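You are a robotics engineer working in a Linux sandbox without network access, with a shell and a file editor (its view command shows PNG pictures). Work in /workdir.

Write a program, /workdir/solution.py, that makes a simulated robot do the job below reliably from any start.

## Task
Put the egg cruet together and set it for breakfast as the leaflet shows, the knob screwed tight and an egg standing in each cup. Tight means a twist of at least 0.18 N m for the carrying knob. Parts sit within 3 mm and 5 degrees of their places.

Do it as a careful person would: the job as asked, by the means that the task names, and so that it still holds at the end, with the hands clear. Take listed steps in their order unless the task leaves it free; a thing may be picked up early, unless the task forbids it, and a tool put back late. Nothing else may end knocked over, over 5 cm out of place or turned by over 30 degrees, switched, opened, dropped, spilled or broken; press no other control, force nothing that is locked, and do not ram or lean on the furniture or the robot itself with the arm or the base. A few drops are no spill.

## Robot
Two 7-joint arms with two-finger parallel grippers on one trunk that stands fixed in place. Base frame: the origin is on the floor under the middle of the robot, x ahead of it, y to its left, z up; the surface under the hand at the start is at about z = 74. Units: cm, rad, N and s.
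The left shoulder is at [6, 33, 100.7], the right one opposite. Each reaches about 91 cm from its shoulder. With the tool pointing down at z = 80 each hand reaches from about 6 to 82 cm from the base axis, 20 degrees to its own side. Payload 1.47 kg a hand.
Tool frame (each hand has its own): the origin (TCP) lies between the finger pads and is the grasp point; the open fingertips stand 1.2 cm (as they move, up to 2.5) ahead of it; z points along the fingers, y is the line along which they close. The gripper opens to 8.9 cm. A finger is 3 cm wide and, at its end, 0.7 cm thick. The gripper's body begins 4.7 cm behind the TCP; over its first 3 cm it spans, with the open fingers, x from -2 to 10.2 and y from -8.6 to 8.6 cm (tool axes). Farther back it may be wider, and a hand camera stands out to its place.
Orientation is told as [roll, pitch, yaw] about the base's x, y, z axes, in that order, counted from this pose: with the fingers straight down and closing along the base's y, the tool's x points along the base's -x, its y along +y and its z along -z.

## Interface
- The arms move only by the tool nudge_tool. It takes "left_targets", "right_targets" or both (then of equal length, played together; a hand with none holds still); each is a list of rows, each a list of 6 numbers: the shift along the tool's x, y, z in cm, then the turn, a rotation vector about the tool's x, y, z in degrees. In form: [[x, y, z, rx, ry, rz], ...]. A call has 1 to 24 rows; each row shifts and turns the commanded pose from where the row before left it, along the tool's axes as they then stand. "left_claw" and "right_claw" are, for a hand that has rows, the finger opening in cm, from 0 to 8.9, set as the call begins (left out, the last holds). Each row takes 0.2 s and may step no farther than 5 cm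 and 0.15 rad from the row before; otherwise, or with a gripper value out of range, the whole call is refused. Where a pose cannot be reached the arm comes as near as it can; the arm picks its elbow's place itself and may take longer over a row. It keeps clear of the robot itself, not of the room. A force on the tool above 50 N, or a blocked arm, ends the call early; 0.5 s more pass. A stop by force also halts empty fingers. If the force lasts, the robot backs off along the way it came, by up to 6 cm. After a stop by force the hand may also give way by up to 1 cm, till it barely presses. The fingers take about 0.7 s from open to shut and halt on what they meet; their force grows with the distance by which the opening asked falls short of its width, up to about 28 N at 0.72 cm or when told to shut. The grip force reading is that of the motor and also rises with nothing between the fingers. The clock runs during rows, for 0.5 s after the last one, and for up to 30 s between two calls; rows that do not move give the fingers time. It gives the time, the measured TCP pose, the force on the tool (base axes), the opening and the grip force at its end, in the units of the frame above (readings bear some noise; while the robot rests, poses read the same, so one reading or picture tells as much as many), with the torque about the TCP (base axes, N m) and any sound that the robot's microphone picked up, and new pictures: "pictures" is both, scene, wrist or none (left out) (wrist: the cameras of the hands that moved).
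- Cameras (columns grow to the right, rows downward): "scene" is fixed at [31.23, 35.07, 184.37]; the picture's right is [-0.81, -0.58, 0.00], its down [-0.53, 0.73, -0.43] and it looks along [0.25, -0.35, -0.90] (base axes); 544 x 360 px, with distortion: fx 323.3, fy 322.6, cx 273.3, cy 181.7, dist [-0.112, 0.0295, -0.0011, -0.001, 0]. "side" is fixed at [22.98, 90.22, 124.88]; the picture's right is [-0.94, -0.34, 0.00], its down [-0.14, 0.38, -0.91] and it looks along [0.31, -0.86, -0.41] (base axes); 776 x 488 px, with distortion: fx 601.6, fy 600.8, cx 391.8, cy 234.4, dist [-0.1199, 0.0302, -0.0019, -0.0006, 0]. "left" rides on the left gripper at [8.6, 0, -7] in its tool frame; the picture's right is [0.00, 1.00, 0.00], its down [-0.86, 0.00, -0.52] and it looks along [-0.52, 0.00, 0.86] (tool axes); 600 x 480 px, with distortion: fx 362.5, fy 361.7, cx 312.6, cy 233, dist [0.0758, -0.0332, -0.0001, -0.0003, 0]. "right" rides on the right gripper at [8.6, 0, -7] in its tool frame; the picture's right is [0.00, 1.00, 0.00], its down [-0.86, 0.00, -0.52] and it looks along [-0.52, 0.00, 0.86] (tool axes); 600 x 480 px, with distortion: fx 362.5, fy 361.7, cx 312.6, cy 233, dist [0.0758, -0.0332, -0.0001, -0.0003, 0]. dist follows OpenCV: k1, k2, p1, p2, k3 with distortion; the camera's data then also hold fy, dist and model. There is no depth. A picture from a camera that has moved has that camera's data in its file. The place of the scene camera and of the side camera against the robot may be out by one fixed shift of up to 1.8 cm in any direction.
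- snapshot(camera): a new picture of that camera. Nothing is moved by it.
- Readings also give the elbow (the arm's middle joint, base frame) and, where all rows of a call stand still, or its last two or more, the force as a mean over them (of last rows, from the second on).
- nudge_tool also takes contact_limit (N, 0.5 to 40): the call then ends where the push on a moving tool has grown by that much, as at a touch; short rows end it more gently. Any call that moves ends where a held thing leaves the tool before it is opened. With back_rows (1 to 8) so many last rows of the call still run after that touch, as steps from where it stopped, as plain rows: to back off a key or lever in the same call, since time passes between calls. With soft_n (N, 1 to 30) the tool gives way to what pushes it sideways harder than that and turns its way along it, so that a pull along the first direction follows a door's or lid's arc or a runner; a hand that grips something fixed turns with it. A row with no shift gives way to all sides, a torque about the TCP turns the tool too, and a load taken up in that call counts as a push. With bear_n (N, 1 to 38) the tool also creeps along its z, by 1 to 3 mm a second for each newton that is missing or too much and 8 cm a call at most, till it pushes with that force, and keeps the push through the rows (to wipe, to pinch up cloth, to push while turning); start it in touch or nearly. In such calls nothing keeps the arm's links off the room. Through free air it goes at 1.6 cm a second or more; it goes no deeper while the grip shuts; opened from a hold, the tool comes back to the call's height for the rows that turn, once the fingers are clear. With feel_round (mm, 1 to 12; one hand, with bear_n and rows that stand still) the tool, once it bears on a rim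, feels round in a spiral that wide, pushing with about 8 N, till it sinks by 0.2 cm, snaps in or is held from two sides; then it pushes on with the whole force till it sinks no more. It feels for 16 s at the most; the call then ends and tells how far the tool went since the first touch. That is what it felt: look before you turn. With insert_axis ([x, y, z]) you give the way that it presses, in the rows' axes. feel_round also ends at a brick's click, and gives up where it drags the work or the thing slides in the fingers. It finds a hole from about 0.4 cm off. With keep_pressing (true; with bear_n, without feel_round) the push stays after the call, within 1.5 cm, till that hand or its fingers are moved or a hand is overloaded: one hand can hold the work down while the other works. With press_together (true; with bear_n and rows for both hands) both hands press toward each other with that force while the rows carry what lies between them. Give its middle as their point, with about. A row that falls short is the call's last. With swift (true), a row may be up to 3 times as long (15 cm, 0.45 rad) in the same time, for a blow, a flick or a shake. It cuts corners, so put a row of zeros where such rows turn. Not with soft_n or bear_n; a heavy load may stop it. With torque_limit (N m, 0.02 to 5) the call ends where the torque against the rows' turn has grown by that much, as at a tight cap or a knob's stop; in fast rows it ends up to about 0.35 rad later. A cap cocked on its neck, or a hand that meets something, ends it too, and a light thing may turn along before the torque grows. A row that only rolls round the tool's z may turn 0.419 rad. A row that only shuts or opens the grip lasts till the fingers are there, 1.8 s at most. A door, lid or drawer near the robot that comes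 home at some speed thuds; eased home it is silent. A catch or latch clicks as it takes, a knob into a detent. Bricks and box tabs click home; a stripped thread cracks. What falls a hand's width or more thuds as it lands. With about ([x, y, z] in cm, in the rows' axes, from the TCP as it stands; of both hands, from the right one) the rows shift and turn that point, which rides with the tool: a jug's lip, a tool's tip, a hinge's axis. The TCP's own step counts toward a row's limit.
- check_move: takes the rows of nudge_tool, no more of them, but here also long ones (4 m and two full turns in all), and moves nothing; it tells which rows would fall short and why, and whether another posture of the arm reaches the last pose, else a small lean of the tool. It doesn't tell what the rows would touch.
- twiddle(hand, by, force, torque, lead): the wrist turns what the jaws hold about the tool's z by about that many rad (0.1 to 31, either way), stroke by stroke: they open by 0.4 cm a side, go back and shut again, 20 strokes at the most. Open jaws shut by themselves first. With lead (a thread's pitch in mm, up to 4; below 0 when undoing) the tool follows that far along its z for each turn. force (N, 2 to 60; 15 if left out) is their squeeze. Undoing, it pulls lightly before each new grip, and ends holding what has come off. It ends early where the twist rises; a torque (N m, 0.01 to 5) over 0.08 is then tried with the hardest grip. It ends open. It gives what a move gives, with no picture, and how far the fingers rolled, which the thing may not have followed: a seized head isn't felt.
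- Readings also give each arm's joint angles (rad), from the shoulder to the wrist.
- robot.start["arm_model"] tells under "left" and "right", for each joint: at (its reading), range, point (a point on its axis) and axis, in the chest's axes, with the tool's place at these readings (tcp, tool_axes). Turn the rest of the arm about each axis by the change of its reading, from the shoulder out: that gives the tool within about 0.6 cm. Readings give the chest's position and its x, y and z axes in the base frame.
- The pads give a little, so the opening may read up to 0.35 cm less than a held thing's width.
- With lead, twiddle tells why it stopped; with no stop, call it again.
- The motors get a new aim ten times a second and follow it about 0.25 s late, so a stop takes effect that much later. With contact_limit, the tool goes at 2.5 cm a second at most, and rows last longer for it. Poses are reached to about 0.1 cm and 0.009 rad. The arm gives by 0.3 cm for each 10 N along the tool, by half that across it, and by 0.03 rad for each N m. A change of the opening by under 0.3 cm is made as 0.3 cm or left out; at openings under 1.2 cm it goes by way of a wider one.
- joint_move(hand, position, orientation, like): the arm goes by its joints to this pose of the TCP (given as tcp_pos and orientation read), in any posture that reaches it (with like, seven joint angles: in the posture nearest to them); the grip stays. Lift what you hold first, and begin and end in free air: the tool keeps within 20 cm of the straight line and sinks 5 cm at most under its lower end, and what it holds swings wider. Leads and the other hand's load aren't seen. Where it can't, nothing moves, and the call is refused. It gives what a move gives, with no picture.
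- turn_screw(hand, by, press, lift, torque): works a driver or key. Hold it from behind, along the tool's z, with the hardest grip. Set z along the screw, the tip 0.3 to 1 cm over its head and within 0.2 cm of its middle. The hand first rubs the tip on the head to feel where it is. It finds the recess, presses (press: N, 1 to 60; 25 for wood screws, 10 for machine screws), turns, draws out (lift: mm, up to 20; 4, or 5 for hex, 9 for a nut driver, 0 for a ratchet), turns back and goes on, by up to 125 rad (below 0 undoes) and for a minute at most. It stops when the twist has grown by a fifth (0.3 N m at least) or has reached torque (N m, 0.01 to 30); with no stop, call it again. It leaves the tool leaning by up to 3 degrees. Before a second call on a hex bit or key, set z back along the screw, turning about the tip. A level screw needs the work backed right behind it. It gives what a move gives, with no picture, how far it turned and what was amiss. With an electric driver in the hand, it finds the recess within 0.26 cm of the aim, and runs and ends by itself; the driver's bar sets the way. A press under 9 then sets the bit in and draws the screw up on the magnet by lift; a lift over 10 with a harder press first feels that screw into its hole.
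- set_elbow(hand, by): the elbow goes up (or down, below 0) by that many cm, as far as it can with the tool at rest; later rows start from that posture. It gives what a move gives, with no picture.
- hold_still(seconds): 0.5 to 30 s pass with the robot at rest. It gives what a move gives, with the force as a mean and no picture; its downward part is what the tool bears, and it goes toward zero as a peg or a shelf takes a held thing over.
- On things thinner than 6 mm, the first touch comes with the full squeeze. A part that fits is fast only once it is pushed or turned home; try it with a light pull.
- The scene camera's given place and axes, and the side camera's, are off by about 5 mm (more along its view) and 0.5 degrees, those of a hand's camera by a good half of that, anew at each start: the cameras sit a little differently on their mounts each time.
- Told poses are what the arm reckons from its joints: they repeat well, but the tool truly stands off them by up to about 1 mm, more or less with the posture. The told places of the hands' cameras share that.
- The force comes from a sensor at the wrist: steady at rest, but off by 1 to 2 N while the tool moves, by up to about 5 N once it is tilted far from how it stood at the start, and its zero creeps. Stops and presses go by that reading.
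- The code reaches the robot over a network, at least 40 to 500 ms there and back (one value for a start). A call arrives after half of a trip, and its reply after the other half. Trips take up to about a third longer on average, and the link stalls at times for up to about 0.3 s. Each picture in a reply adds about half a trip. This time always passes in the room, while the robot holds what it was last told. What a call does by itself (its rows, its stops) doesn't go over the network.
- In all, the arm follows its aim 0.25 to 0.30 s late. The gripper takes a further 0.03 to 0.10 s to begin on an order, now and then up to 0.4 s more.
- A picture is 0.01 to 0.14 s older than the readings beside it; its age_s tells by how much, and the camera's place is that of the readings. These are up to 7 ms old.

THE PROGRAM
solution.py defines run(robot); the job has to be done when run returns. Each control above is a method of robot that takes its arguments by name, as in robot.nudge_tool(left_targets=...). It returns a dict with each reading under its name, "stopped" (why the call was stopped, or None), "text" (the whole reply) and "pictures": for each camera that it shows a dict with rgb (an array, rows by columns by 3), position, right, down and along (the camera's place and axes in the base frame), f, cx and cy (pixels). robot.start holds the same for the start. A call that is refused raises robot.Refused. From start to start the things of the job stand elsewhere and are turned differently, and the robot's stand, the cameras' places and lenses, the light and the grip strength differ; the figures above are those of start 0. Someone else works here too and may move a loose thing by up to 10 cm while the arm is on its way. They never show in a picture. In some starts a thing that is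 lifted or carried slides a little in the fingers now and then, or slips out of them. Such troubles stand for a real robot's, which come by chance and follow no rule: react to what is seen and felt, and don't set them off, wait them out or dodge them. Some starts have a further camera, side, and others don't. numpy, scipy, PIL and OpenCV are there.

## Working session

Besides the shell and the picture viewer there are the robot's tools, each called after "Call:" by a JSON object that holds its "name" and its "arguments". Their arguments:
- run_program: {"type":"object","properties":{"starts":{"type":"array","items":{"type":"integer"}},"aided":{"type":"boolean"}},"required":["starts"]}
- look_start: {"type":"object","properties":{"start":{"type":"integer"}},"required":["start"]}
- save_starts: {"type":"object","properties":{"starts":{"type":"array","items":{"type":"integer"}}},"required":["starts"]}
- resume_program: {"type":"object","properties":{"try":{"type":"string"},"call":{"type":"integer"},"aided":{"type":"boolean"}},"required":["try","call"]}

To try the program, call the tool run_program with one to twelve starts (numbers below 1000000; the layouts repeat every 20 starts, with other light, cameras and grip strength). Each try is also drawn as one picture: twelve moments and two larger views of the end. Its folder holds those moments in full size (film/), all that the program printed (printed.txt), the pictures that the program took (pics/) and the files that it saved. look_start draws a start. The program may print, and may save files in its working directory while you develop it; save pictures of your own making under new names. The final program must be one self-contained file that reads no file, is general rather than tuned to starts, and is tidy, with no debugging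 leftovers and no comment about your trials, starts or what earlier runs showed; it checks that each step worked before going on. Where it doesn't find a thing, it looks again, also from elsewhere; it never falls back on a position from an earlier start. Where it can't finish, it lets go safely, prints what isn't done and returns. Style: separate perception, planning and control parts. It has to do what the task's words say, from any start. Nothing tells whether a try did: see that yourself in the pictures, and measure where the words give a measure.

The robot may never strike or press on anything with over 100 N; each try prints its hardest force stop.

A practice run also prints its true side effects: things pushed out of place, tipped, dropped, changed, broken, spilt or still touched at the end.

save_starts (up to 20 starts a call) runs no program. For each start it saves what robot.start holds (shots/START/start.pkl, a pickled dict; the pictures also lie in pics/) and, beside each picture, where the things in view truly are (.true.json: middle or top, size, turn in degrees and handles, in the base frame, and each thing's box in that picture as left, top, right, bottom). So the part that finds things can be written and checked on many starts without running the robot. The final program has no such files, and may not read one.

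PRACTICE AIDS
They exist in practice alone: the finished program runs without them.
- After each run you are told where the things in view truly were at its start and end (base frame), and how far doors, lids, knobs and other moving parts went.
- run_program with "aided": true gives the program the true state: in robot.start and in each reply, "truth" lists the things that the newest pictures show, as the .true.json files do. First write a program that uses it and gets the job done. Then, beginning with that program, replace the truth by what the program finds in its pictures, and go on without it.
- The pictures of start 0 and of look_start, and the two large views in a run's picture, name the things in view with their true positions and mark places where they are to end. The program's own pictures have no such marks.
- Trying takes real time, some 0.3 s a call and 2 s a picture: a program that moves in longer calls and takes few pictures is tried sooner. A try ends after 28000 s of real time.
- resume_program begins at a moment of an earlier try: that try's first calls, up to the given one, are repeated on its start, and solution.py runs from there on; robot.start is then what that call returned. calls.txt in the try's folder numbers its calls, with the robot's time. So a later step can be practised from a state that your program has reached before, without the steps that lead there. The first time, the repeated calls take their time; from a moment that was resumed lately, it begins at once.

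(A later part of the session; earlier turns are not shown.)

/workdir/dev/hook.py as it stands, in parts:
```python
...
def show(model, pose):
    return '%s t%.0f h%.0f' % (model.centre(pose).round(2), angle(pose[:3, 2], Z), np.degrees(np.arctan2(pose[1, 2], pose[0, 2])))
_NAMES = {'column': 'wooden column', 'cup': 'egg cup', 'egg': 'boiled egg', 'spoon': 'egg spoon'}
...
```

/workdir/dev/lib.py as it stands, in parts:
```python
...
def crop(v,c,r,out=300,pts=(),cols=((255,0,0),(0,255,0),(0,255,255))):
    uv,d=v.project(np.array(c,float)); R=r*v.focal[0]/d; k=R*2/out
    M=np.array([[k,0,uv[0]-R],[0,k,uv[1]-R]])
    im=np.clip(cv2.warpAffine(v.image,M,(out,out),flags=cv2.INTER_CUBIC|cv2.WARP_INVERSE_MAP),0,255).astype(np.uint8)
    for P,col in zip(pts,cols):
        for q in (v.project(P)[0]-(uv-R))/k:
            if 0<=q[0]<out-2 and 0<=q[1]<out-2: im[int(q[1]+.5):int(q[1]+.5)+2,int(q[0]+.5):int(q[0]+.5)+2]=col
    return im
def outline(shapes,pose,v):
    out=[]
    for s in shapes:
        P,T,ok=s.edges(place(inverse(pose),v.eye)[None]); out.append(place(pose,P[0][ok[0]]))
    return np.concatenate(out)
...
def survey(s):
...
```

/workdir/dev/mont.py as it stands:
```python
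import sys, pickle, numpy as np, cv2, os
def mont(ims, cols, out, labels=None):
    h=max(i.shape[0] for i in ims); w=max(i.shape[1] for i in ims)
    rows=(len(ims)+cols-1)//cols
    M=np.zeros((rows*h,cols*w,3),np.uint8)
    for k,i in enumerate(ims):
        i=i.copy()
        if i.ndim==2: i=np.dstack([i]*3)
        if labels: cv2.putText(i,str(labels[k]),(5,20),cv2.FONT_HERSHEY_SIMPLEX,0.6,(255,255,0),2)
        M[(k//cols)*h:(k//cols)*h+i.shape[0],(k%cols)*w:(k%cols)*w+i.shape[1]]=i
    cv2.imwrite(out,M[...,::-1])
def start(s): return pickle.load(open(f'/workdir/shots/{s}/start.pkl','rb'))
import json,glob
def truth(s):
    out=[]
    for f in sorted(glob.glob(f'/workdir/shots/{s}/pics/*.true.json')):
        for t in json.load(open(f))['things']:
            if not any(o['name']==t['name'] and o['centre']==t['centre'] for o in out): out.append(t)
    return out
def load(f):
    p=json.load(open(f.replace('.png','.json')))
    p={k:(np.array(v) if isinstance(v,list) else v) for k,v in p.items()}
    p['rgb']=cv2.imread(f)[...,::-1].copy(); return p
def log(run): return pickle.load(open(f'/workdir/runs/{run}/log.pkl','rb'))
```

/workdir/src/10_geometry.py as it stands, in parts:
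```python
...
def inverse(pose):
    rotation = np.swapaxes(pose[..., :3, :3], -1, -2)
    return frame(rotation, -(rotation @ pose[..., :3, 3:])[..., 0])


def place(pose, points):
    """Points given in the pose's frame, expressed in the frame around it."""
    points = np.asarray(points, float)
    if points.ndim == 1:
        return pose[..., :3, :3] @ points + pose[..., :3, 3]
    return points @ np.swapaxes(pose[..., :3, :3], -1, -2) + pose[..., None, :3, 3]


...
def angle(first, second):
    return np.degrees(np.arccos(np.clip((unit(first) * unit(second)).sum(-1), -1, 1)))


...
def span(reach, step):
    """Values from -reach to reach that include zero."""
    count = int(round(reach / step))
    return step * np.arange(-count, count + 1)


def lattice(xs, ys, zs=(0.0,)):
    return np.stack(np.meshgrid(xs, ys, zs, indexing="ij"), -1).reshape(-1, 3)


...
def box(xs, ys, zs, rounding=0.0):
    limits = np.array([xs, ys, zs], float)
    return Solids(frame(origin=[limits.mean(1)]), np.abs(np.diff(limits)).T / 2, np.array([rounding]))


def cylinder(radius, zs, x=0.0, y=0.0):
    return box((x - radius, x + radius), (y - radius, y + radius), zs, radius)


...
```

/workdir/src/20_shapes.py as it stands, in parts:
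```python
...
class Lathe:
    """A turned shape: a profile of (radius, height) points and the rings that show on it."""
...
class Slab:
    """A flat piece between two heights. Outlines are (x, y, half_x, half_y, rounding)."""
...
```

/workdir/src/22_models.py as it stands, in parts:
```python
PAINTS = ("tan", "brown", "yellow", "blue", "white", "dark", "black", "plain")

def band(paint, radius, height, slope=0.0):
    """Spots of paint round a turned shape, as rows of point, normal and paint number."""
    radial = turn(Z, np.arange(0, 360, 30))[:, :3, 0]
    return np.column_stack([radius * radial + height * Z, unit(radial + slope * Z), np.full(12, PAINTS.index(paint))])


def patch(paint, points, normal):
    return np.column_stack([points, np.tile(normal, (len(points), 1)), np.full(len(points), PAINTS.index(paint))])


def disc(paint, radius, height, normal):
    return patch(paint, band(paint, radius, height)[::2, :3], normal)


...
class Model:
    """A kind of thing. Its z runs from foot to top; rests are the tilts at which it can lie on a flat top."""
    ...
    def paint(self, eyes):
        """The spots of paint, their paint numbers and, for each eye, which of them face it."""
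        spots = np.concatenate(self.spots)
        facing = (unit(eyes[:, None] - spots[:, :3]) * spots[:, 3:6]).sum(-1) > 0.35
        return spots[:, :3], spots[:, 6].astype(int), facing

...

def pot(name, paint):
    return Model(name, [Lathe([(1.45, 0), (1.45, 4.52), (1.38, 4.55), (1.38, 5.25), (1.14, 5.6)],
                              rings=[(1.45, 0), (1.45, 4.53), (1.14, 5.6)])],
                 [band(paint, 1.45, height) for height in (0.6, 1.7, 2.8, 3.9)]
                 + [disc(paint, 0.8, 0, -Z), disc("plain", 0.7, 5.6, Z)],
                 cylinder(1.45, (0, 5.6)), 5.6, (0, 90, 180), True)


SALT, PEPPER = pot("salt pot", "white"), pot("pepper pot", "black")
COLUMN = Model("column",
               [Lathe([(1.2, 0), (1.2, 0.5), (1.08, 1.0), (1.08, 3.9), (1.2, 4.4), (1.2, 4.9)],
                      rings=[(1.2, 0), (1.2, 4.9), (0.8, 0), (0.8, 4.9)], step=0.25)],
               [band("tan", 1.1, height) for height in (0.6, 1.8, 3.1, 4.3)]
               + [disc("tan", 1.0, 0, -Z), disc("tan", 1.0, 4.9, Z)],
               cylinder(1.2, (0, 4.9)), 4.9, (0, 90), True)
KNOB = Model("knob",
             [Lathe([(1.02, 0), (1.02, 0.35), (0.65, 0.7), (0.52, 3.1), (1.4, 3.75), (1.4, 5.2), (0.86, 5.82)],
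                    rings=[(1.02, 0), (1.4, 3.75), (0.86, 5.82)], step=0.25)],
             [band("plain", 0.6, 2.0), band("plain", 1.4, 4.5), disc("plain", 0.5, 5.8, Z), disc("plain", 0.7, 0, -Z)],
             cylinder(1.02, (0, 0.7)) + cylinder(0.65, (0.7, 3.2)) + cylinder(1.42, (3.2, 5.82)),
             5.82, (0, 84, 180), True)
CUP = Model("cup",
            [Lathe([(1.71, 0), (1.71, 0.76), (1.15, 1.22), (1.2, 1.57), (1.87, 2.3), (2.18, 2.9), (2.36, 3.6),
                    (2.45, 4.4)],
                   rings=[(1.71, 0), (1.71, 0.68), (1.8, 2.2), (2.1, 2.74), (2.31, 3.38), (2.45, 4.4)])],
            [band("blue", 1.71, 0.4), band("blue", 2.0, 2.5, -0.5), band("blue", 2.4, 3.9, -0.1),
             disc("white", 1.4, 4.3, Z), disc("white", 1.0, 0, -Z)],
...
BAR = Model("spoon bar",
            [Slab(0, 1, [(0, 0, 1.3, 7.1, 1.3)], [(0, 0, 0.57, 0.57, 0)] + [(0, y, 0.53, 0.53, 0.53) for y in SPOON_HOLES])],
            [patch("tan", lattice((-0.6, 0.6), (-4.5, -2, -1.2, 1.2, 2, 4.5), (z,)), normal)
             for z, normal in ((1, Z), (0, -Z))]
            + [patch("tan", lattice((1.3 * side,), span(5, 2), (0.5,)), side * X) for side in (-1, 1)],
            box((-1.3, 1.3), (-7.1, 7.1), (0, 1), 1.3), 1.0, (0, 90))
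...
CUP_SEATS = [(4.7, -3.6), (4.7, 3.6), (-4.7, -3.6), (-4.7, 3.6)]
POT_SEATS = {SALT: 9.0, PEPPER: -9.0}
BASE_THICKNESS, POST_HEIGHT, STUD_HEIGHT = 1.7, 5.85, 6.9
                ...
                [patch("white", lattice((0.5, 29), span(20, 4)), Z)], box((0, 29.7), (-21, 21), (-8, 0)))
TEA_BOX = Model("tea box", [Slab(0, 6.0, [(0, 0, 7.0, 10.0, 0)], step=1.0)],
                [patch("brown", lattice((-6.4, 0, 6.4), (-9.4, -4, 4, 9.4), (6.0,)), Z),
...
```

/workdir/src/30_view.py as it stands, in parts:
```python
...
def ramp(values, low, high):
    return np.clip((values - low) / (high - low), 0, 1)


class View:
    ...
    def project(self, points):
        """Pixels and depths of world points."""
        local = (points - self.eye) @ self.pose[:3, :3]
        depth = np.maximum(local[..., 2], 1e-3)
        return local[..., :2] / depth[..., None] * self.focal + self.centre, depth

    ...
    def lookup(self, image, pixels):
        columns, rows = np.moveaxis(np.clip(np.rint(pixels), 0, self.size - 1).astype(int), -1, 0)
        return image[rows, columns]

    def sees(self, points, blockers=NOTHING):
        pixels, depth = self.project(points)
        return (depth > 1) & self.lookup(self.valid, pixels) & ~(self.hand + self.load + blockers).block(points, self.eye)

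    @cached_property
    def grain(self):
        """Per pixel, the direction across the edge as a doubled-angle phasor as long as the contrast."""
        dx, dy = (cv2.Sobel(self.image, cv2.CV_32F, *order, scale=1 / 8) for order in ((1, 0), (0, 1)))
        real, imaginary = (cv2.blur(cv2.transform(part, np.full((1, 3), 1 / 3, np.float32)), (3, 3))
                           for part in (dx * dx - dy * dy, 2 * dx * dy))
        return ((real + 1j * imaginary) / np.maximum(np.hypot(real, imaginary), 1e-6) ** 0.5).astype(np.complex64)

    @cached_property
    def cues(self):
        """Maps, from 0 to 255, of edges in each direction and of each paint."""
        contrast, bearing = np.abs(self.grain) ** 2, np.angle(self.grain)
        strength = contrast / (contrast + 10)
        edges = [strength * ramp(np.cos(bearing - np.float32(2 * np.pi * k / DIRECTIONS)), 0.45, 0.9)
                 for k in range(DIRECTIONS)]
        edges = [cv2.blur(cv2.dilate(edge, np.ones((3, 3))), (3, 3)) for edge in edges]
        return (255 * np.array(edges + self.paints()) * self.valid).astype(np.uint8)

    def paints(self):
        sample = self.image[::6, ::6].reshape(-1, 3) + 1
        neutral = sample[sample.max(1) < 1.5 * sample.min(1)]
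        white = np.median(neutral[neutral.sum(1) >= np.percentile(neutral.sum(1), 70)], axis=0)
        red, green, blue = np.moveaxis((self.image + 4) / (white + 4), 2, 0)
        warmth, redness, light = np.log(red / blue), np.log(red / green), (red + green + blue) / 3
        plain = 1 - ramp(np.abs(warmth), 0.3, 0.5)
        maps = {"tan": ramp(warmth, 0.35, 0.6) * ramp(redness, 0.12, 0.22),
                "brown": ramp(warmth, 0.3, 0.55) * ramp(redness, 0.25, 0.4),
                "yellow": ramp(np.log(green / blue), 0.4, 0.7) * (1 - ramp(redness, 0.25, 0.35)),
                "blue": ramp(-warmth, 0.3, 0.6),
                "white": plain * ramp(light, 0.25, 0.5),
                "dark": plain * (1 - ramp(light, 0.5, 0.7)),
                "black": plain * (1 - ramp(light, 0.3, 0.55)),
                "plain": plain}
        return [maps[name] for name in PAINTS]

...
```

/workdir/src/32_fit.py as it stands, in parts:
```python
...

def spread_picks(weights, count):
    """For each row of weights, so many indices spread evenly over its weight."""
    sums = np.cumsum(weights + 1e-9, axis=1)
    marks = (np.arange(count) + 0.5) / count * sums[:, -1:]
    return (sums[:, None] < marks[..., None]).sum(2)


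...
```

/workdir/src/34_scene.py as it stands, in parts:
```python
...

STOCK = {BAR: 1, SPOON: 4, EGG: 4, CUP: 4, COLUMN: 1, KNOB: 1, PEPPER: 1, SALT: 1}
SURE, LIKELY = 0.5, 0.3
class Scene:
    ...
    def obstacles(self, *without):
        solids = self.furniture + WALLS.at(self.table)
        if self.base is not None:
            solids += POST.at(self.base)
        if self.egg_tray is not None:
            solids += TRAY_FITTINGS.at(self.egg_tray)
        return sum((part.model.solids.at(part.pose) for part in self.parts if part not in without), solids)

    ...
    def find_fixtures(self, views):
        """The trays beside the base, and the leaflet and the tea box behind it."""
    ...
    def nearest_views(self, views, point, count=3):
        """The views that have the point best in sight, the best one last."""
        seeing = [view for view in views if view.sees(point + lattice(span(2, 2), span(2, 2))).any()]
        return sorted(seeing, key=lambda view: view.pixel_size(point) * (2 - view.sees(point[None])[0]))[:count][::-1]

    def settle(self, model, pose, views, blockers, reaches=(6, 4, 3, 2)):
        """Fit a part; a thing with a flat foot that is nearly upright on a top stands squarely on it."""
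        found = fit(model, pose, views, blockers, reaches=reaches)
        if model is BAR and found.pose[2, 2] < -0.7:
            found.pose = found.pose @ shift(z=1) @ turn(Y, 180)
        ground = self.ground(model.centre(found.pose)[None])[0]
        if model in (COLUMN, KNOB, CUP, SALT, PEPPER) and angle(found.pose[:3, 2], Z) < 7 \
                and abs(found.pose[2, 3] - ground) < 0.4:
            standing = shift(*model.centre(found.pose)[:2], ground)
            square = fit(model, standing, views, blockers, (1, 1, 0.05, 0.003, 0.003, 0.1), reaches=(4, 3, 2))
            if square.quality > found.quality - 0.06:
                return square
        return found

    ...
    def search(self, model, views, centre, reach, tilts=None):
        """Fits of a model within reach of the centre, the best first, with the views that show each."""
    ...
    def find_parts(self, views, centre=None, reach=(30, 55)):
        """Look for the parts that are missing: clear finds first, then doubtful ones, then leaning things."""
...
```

View /workdir/tmp/a.png

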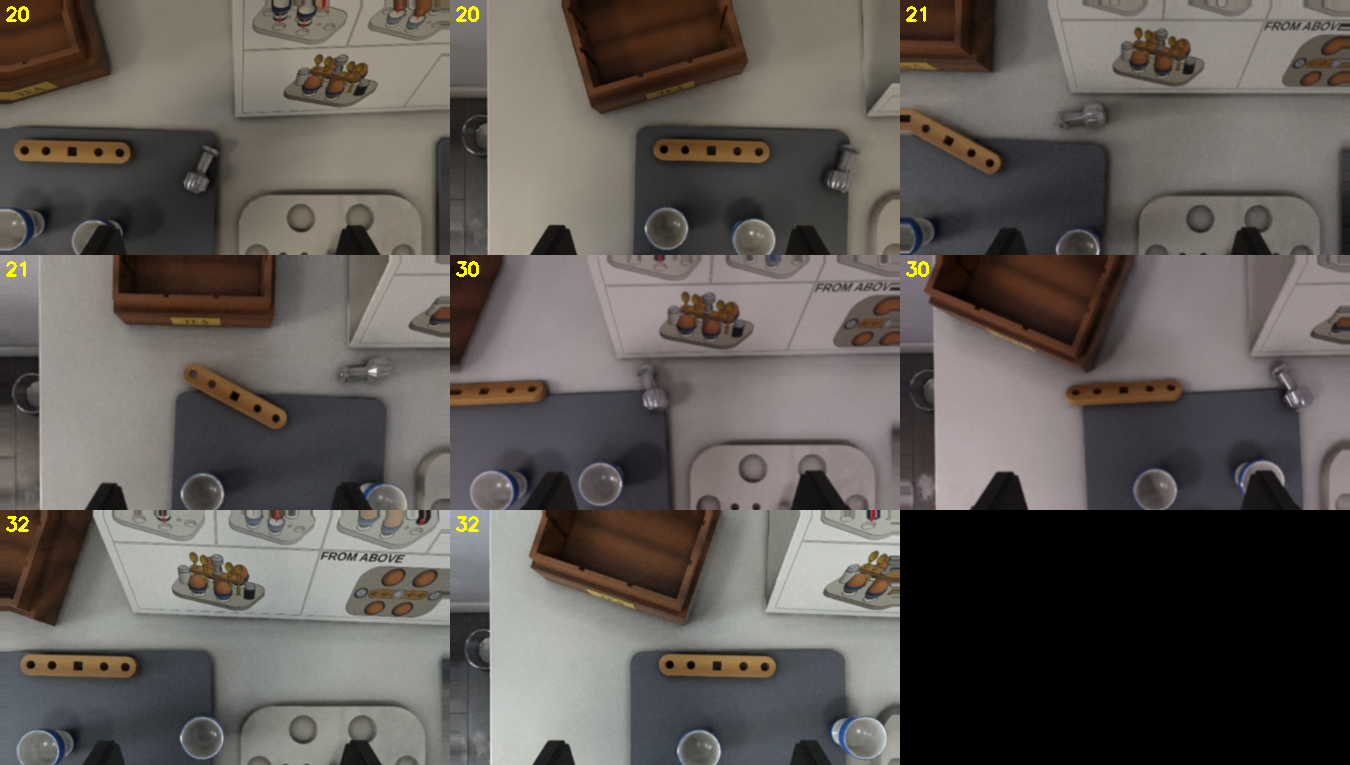

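```bash
cd /workdir/dev; cat >> lib.py <<'E'
def plane(v,o,u,w,ur,vr,res,step=1,gain=1):
    us=np.arange(ur[0],ur[1],res); vs=np.arange(vr[1],vr[0],-res)
    W,U=np.meshgrid(vs,us,indexing='ij'); P=np.asarray(o)+U[...,None]*np.asarray(u)+W[...,None]*np.asarray(w)
    im=np.clip(gain*cv2.remap(v.image,v.project(P)[0].astype(np.float32),None,cv2.INTER_CUBIC),0,255).astype(np.uint8)
    for a in np.arange(np.ceil(ur[0]/step)*step,ur[1],step):
        c=int(round((a-ur[0])/res))
        if c<im.shape[1]: im[::6,c]=(0,255,255); cv2.putText(im,'%g'%a,(c+1,im.shape[0]-3),0,0.4,(255,0,0),1)
    for a in np.arange(np.ceil(vr[0]/step)*step,vr[1],step):
        r=int(round((vr[1]-a)/res))
        if r<im.shape[0]: im[r,::6]=(0,255,255); cv2.putText(im,'%g'%a,(1,r-1),0,0.4,(255,0,0),1)
    return im
E
cat > t13.py <<'E'
from lib import *
ims=[];lab=[]
views,sc=survey(21)
c=sc.base[:3,3]+[27,38,2]
vs=sc.nearest_views(views,c,3)[-2:]
for h in (0,7,9):
    for v in vs:
        ims.append(plane(v,[0,0,74+h],Y,X,(28,58),(80,102),0.07,4,1.6)); lab.append(h)
mont([ims[i] for i in (0,2,4,1,3,5)],3,'/workdir/tmp/a.png',[0,7,9,0,7,9])
print([v.eye for v in vs])
E
python t13.py
```

```text
[array([ 73.52 ,  14.288, 109.467]), array([ 73.528,  37.337, 109.567])]
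```

View /workdir/tmp/a.png

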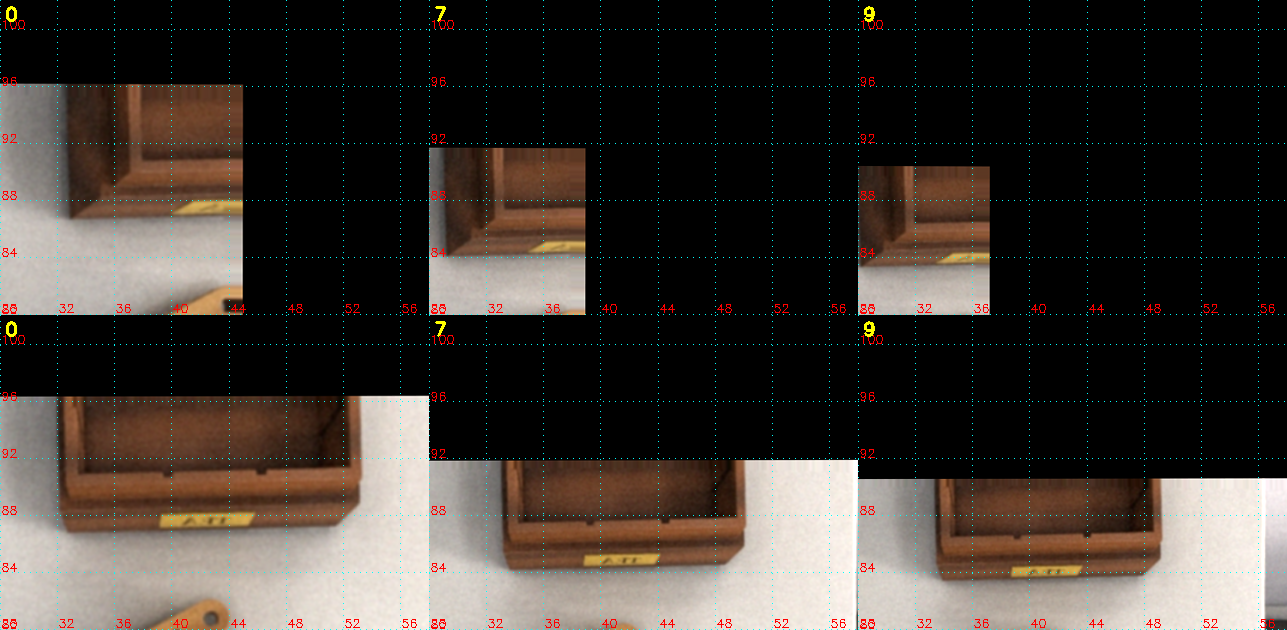

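```bash
cd /workdir; python - <<'E'
import re
p='src/22_models.py'; s=open(p).read()
a=s.index('def pot(name'); b=s.index('COLUMN = ')
s=s[:a]+'''POT = Model("pot",
            [Lathe([(1.45, 0), (1.45, 4.52), (1.38, 4.55), (1.38, 5.25), (1.14, 5.6)],
                   rings=[(1.45, 0), (1.45, 4.53), (1.14, 5.6)])],
            [band("plain", 1.45, height) for height in (0.9, 2.2, 3.5)] + [disc("plain", 0.7, 5.6, Z)],
            cylinder(1.45, (0, 5.6)), 5.6, (0, 90), True)
'''+s[b:]
s=s.replace('POT_SEATS = {SALT: 9.0, PEPPER: -9.0}','POT_SEATS = {"salt pot": 9.0, "pepper pot": -9.0}')
s=s.replace('"dark", "black", "plain")','"dark", "plain")')
a=s.index('TEA_BOX = ')
s=s[:a]+'''TEA_BOX = Model("tea box", [Slab(0, 4.2, [(0, 0, 6.2, 9.5, 0)], step=1.0), Slab(5.3, 5.4, holes=[(0, 0, 4.7, 8.0, 0)], step=1.0)],
                [patch("brown", lattice((-5.4, 0), (-8.7, -4, 4, 8.7), (4.2,)), Z),
                 patch("brown", lattice((-6.2,), (-8.7, -5, 5, 8.7), (1,)), -X),
                 patch("plain", lattice((-7.2,), span(9, 3)), Z)],
                box((-6.2, 6.2), (-9.5, 9.5), (0, 5.4)))


'''
open(p,'w').write(s)
p='src/30_view.py'; s=open(p).read()
s=s.replace('''                "black": plain * (1 - ramp(light, 0.3, 0.55)),\n''','')
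s=s.replace('''    def paints(self):
        sample = self.image[::6, ::6].reshape(-1, 3) + 1
        neutral = sample[sample.max(1) < 1.5 * sample.min(1)]
        white = np.median(neutral[neutral.sum(1) >= np.percentile(neutral.sum(1), 70)], axis=0)
        red, green, blue = np.moveaxis((self.image + 4) / (white + 4), 2, 0)
''','''    @cached_property
    def white(self):
        """The colour that pale grey things have in this picture."""
        sample = self.image[::6, ::6].reshape(-1, 3) + 1
        neutral = sample[sample.max(1) < 1.5 * sample.min(1)]
        return np.median(neutral[neutral.sum(1) >= np.percentile(neutral.sum(1), 70)], axis=0)

    def paints(self):
        red, green, blue = np.moveaxis((self.image + 4) / (self.white + 4), 2, 0)
''')
open(p,'w').write(s)
p='src/32_fit.py'; s=open(p).read()
s=s.replace('''def spread_picks(''','''def lightness(pose, views, blockers):
    """How light a pot's body is against the pale things round it."""
    values = []
    for view in views:
        spots, _, facing = POT.paint(place(inverse(pose), view.eye)[None])
        spots = place(pose, spots[facing[0] & (spots[:, 2] < 4)])
        pixels = view.project(spots[view.sees(spots, blockers)])[0]
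        values += list((view.lookup(view.image, pixels) / view.white).mean(1))
    return np.median(values) if values else np.nan


def spread_picks(''')
open(p,'w').write(s)
p='src/34_scene.py'; s=open(p).read()
s=s.replace('KNOB: 1, PEPPER: 1, SALT: 1}','POT: 2, KNOB: 1}').replace('(COLUMN, KNOB, CUP, SALT, PEPPER)','(COLUMN, KNOB, CUP, POT)')
open(p,'w').write(s)
E
cat > dev/t14.py <<'E'
from lib import *
import sys,time
_NAMES['pot']='pot'
VERBOSE=False
import builtins
ims=[];lab=[]
for s in map(int,sys.argv[1:]):
    views,sc=survey(s)
    for t in _TRUTH:
        if t['name'].endswith(' pot'): t['kind']=t['name']; t['name']='pot'
    out=[]
    globals()['dbg']=lambda *a: out.append(' '.join('%.2f'%x if isinstance(x,float) else str(x) for x in a))
    import lib; lib.dbg=globals()['dbg']
    t0=time.time(); sc.find_fixtures(views); sc.find_parts(views)
    print('==',s,len(sc.parts),'%.0fs'%(time.time()-t0),[o for o in out if o.startswith('tea')])
    for p in sc.parts:
        c=[t for t in _TRUTH if t['name']==_NAMES.get(p.model.name,p.model.name)]
        q=[o for o in out if show(p.model,p.pose) in o]; q=q[0].split(' q ')[1][:13] if q else ''
        if c:
            t=min(c,key=lambda t:np.linalg.norm(t['centre']-p.centre)); e=p.centre-t['centre']
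            bad=np.linalg.norm(e)>0.45 or abs(angle(p.pose[:3,2],Z)-t['tilt'])>8
            if bad: print('   BAD',p.model.name,show(p.model,p.pose),q,e.round(2),t['tilt'])
            if p.model is POT: print('   ',t['kind'],'%.2f'%lightness(p.pose,p.views,sc.obstacles(p)),q,t['tilt'])
        if p.model is KNOB or (p.model is POT and angle(p.pose[:3,2],Z)>20):
            v=p.views[-1]; im=crop(v,p.centre,4.5,220,[outline(p.model.shapes,p.pose,v)]); ims.append(np.clip(im*1.4,0,255).astype(np.uint8)); lab.append(f'{s} {q[:4]} t{angle(p.pose[:3,2],Z):.0f}')
mont(ims,6,f'/workdir/tmp/a{sys.argv[1]}.png',lab)
E
cd dev; (python t14.py $(seq 20 29) > ../tmp/o1.txt 2>&1 & python t14.py $(seq 30 39) > ../tmp/o2.txt 2>&1; wait); cat ../tmp/o1.txt ../tmp/o2.txt
```

```text
Traceback (most recent call last):
  File "/workdir/dev/t14.py", line 3, in <module>
    _NAMES['pot']='pot'
    ^^^^^^
NameError: name '_NAMES' is not defined
Traceback (most recent call last):
  File "/workdir/dev/t14.py", line 3, in <module>
    _NAMES['pot']='pot'
    ^^^^^^
NameError: name '_NAMES' is not defined
```

```bash
cd /workdir/dev; sed -i "s/^from lib import \*/exec(open('\/workdir\/dev\/lib.py').read())/; /import lib; lib.dbg/d" t14.py;  (python t14.py $(seq 20 29) > ../tmp/o1.txt 2>&1 & python t14.py $(seq 30 39) > ../tmp/o2.txt 2>&1; wait); cat ../tmp/o1.txt ../tmp/o2.txt | cut -c1-150
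```

```text
== 20 17 11s ['teabox [26.254 38.52 ] 16.24 0.63 0.95']
    salt pot 0.82 0.80 1.00 3.7 0
    pepper pot 0.11 0.56 1.00 3.8 0
== 21 17 14s ['teabox [29.894 39.499] -1.50 0.72 0.97']
    salt pot 0.96 0.75 1.00 3.9 0
    pepper pot 0.15 0.53 1.00 4.0 0
== 22 17 10s ['teabox [29.051 36.977] -3.18 0.73 0.99']
    salt pot 1.01 0.78 1.00 3.1 90
    pepper pot 0.18 0.61 1.00 3.6 0
== 23 17 14s ['teabox [28.599 42.013] -2.29 0.74 0.96']
    salt pot 0.67 0.76 1.00 3.5 0
    pepper pot 0.11 0.51 1.00 3.6 0
== 24 17 10s ['teabox [23.105 28.916] 1.44 0.42 0.58']
   BAD cup [65.13 26.6  77.54] t1 h61 0.61 0.76 3.4 [-0.27 -0.    0.44] 0
    salt pot 0.80 0.76 1.00 3.9 0
    pepper pot 0.27 0.73 1.00 3.0 90
== 25 17 14s ['teabox [29.639 44.399] 2.88 0.67 0.91']
    salt pot 0.77 0.74 1.00 3.6 0
    pepper pot 0.23 0.54 1.00 4.0 0
== 26 17 19s ['teabox [29.178 38.63 ] 4.33 0.68 0.88']
    salt pot 0.59 0.81 1.00 4.0 0
    pepper pot 0.11 0.63 1.00 3.0 0
== 27 17 17s ['teabox [28.005 44.177] 11.91 0.59 0.92']
    salt pot 0.62 0.80 1.00 3.9 0
   BAD pot [58.5  16.44 78.48] t0 h-109 0.40 1.00 3.5 [-14.3   26.34   0.78] 0
    pepper pot 0.67 0.40 1.00 3.5 0
== 28 17 14s ['teabox [27.567 33.934] -2.85 0.74 0.96']
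    salt pot 0.65 0.76 1.00 3.8 0
    pepper pot 0.23 0.51 1.00 3.9 0
== 29 17 14s ['teabox [29.319 37.801] 5.53 0.71 0.83']
    salt pot 0.92 0.69 1.00 4.0 0
    pepper pot 0.15 0.45 1.00 3.0 0
== 30 16 18s ['teabox [26.066 47.086] -23.04 0.67 0.99']
   BAD spoon bar [71.37 48.44 77.09] t96 h-178 0.55 1.00 3.6 [-1.03 -0.16  1.89] 35
    salt pot 0.45 0.79 1.00 3.2 0
    pepper pot 0.28 0.67 1.00 2.5 90
== 31 17 13s ['teabox [29.488 46.191] -2.57 0.68 0.99']
   BAD pot [ 76.39 -13.21  76.46] t63 h-1 0.55 1.00 2.7 [ 0.29 -0.11 -0.24] 54
    salt pot 0.99 0.55 1.00 2.7 54
    pepper pot 0.35 0.54 1.00 3.2 57
== 32 17 11s ['teabox [26.747 42.034] -18.88 0.70 0.97']
   BAD column [38.32 22.97 76.96] t0 h48 0.74 0.94 1.0 [ 0.22 -0.23  0.56] 0
    salt pot 1.02 0.81 1.00 3.9 0
    pepper pot 0.14 0.55 1.00 4.0 0
== 33 17 10s ['teabox [26.344 43.733] 2.00 0.72 1.00']
   BAD cup [59.97 14.04 76.89] t0 h-62 0.58 0.81 3.7 [ 0.07  0.44 -0.21] 0
    salt pot 0.95 0.79 1.00 3.1 90
    pepper pot 0.11 0.56 1.00 4.0 0
== 34 17 18s ['teabox [26.858 42.262] 0.16 0.42 0.76']
    salt pot 0.82 0.79 1.00 2.9 0
    pepper pot 0.15 0.46 1.00 2.9 0
== 35 17 11s ['teabox [25.414 47.464] -1.28 0.77 0.98']
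    salt pot 0.65 0.85 1.00 4.0 0
    pepper pot 0.18 0.63 1.00 3.9 0
== 36 17 14s ['teabox [29.68  37.572] 2.99 0.69 0.85']
   BAD cup [70.14 21.62 77.55] t1 h-163 0.61 0.86 3.6 [-0.06 -0.08  0.45] 0
    pepper pot 0.27 0.78 1.00 3.0 90
    salt pot 0.88 0.77 1.00 3.2 90
== 37 17 17s ['teabox [28.015 42.281] 5.53 0.65 0.95']
    salt pot 1.03 0.67 1.00 2.8 64
   BAD pot [ 81.93 -18.52  76.01] t61 h2 0.61 1.00 2.4 [ 0.23 -0.12 -0.49] 62
    pepper pot 0.33 0.61 1.00 2.4 62
== 38 17 11s ['teabox [28.156 46.374] 9.73 0.71 0.95']
   BAD cup [62.23 20.68 77.61] t1 h80 0.64 0.77 3.4 [-0.17  0.08  0.51] 0
    salt pot 0.46 0.68 0.97 3.2 0
    pepper pot 0.12 0.53 1.00 4.0 0
== 39 17 15s ['teabox [28.016 33.251] 3.13 0.71 0.98']
    salt pot 0.97 0.75 1.00 3.0 90
    pepper pot 0.11 0.59 1.00 4.0 0
```

```bash
cd /workdir/tmp; python -c "
import cv2,numpy as np
a=cv2.imread('a20.png');b=cv2.imread('a30.png');cv2.imwrite('a.png',np.vstack([a,b]))"
```

```text
(no output)
```

View /workdir/tmp/a.png

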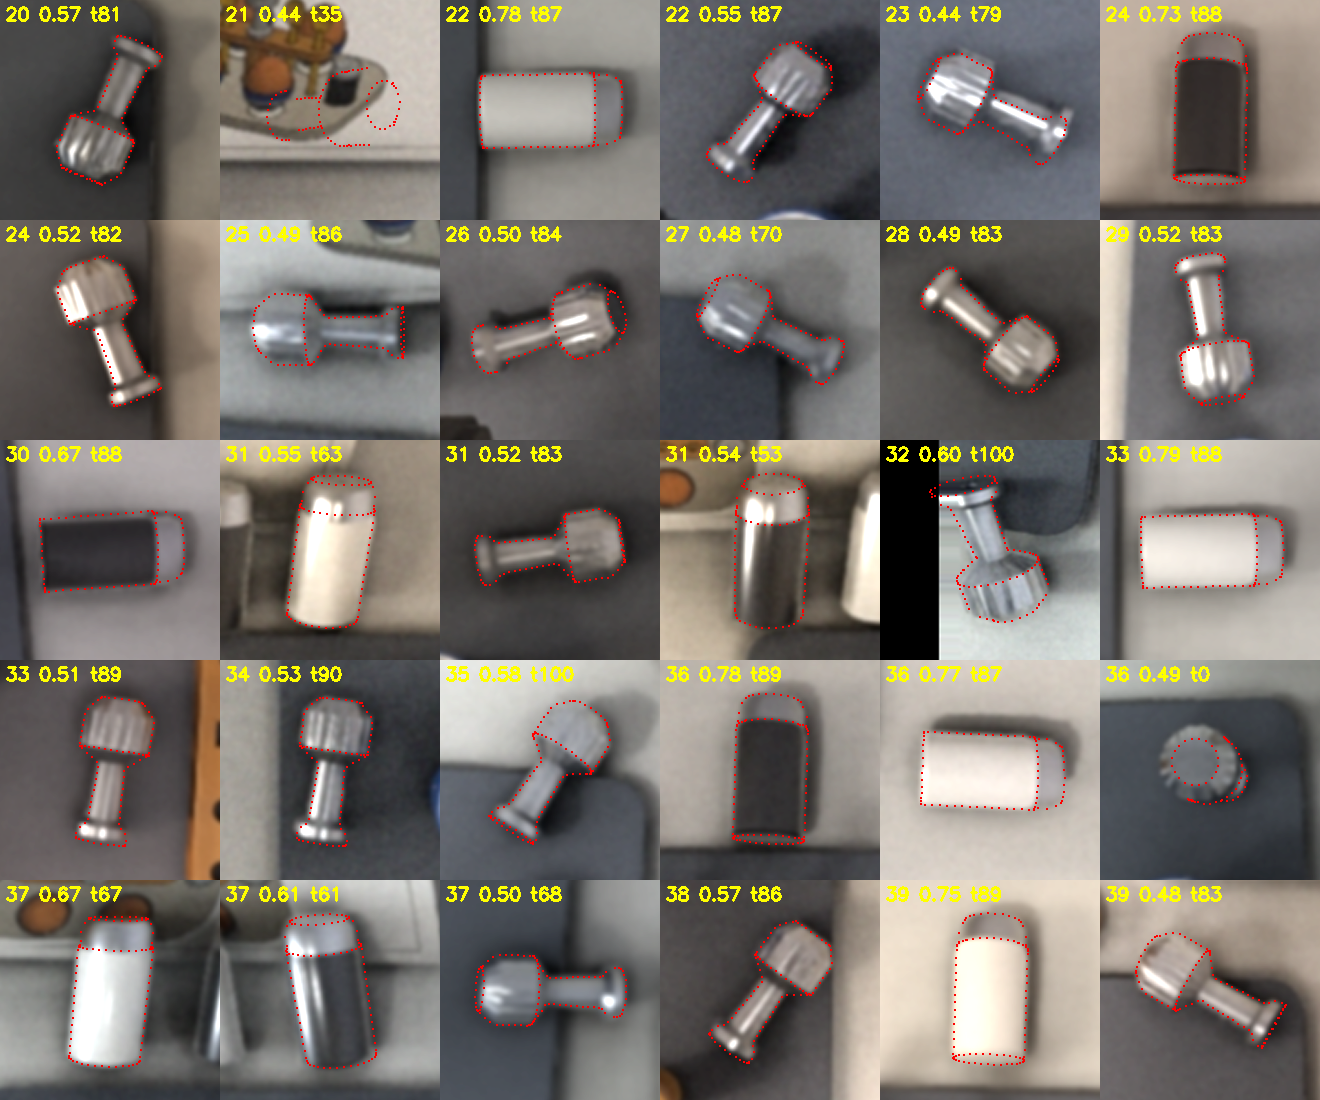

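```bash
cd /workdir/dev; cat > t15.py <<'E'
exec(open('/workdir/dev/lib.py').read())
VERBOSE=False
ims=[];lab=[]
for s,m,c in ((21,KNOB,(81,21,75.4)),(30,KNOB,(73,28,75.6)),(27,POT,(72.8,-9.9,77.7)),(30,BAR,(72.4,48.6,75.2)),(24,CUP,(65.4,26.6,77.1))):
    views,sc=survey(s); sc.find_fixtures(views)
    c=np.array(c)
    f=sc.search(m,views,c,(0,0))
    print(s,[(show(m,r.pose),round(r.outline,2),round(r.sight,1),len(n)) for r,n in f][:4])
    near=sc.nearest_views(views,c,4)
    for v in near:
        im=crop(v,c,8 if m is BAR else 4.5,220,[outline(m.shapes,r.pose,v) for r,_ in f[:1]]); ims.append(np.clip(im*1.4,0,255).astype(np.uint8)); lab.append(s)
mont(ims,4,'/workdir/tmp/a.png',lab)
E
python t15.py
```

```text
21 [('[80.71 21.03 75.28] t83 h-85', np.float64(0.43), np.float64(3.6), 4)]
30 [('[72.76 27.94 75.52] t86 h-151', np.float64(0.3), np.float64(3.6), 4)]
27 [('[72.98 -9.99 77.55] t0 h165', np.float64(0.47), np.float64(3.5), 4)]
30 [('[71.37 48.43 77.09] t84 h2', np.float64(0.55), np.float64(3.6), 4), ('[71.37 48.44 77.09] t96 h-178', np.float64(0.55), np.float64(3.6), 4), ('[71.39 47.77 77.12] t96 h-178', np.float64(0.55), np.float64(3.6), 4)]
24 [('[65.14 26.48 76.98] t0 h-137', np.float64(0.55), np.float64(3.5), 4)]
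```

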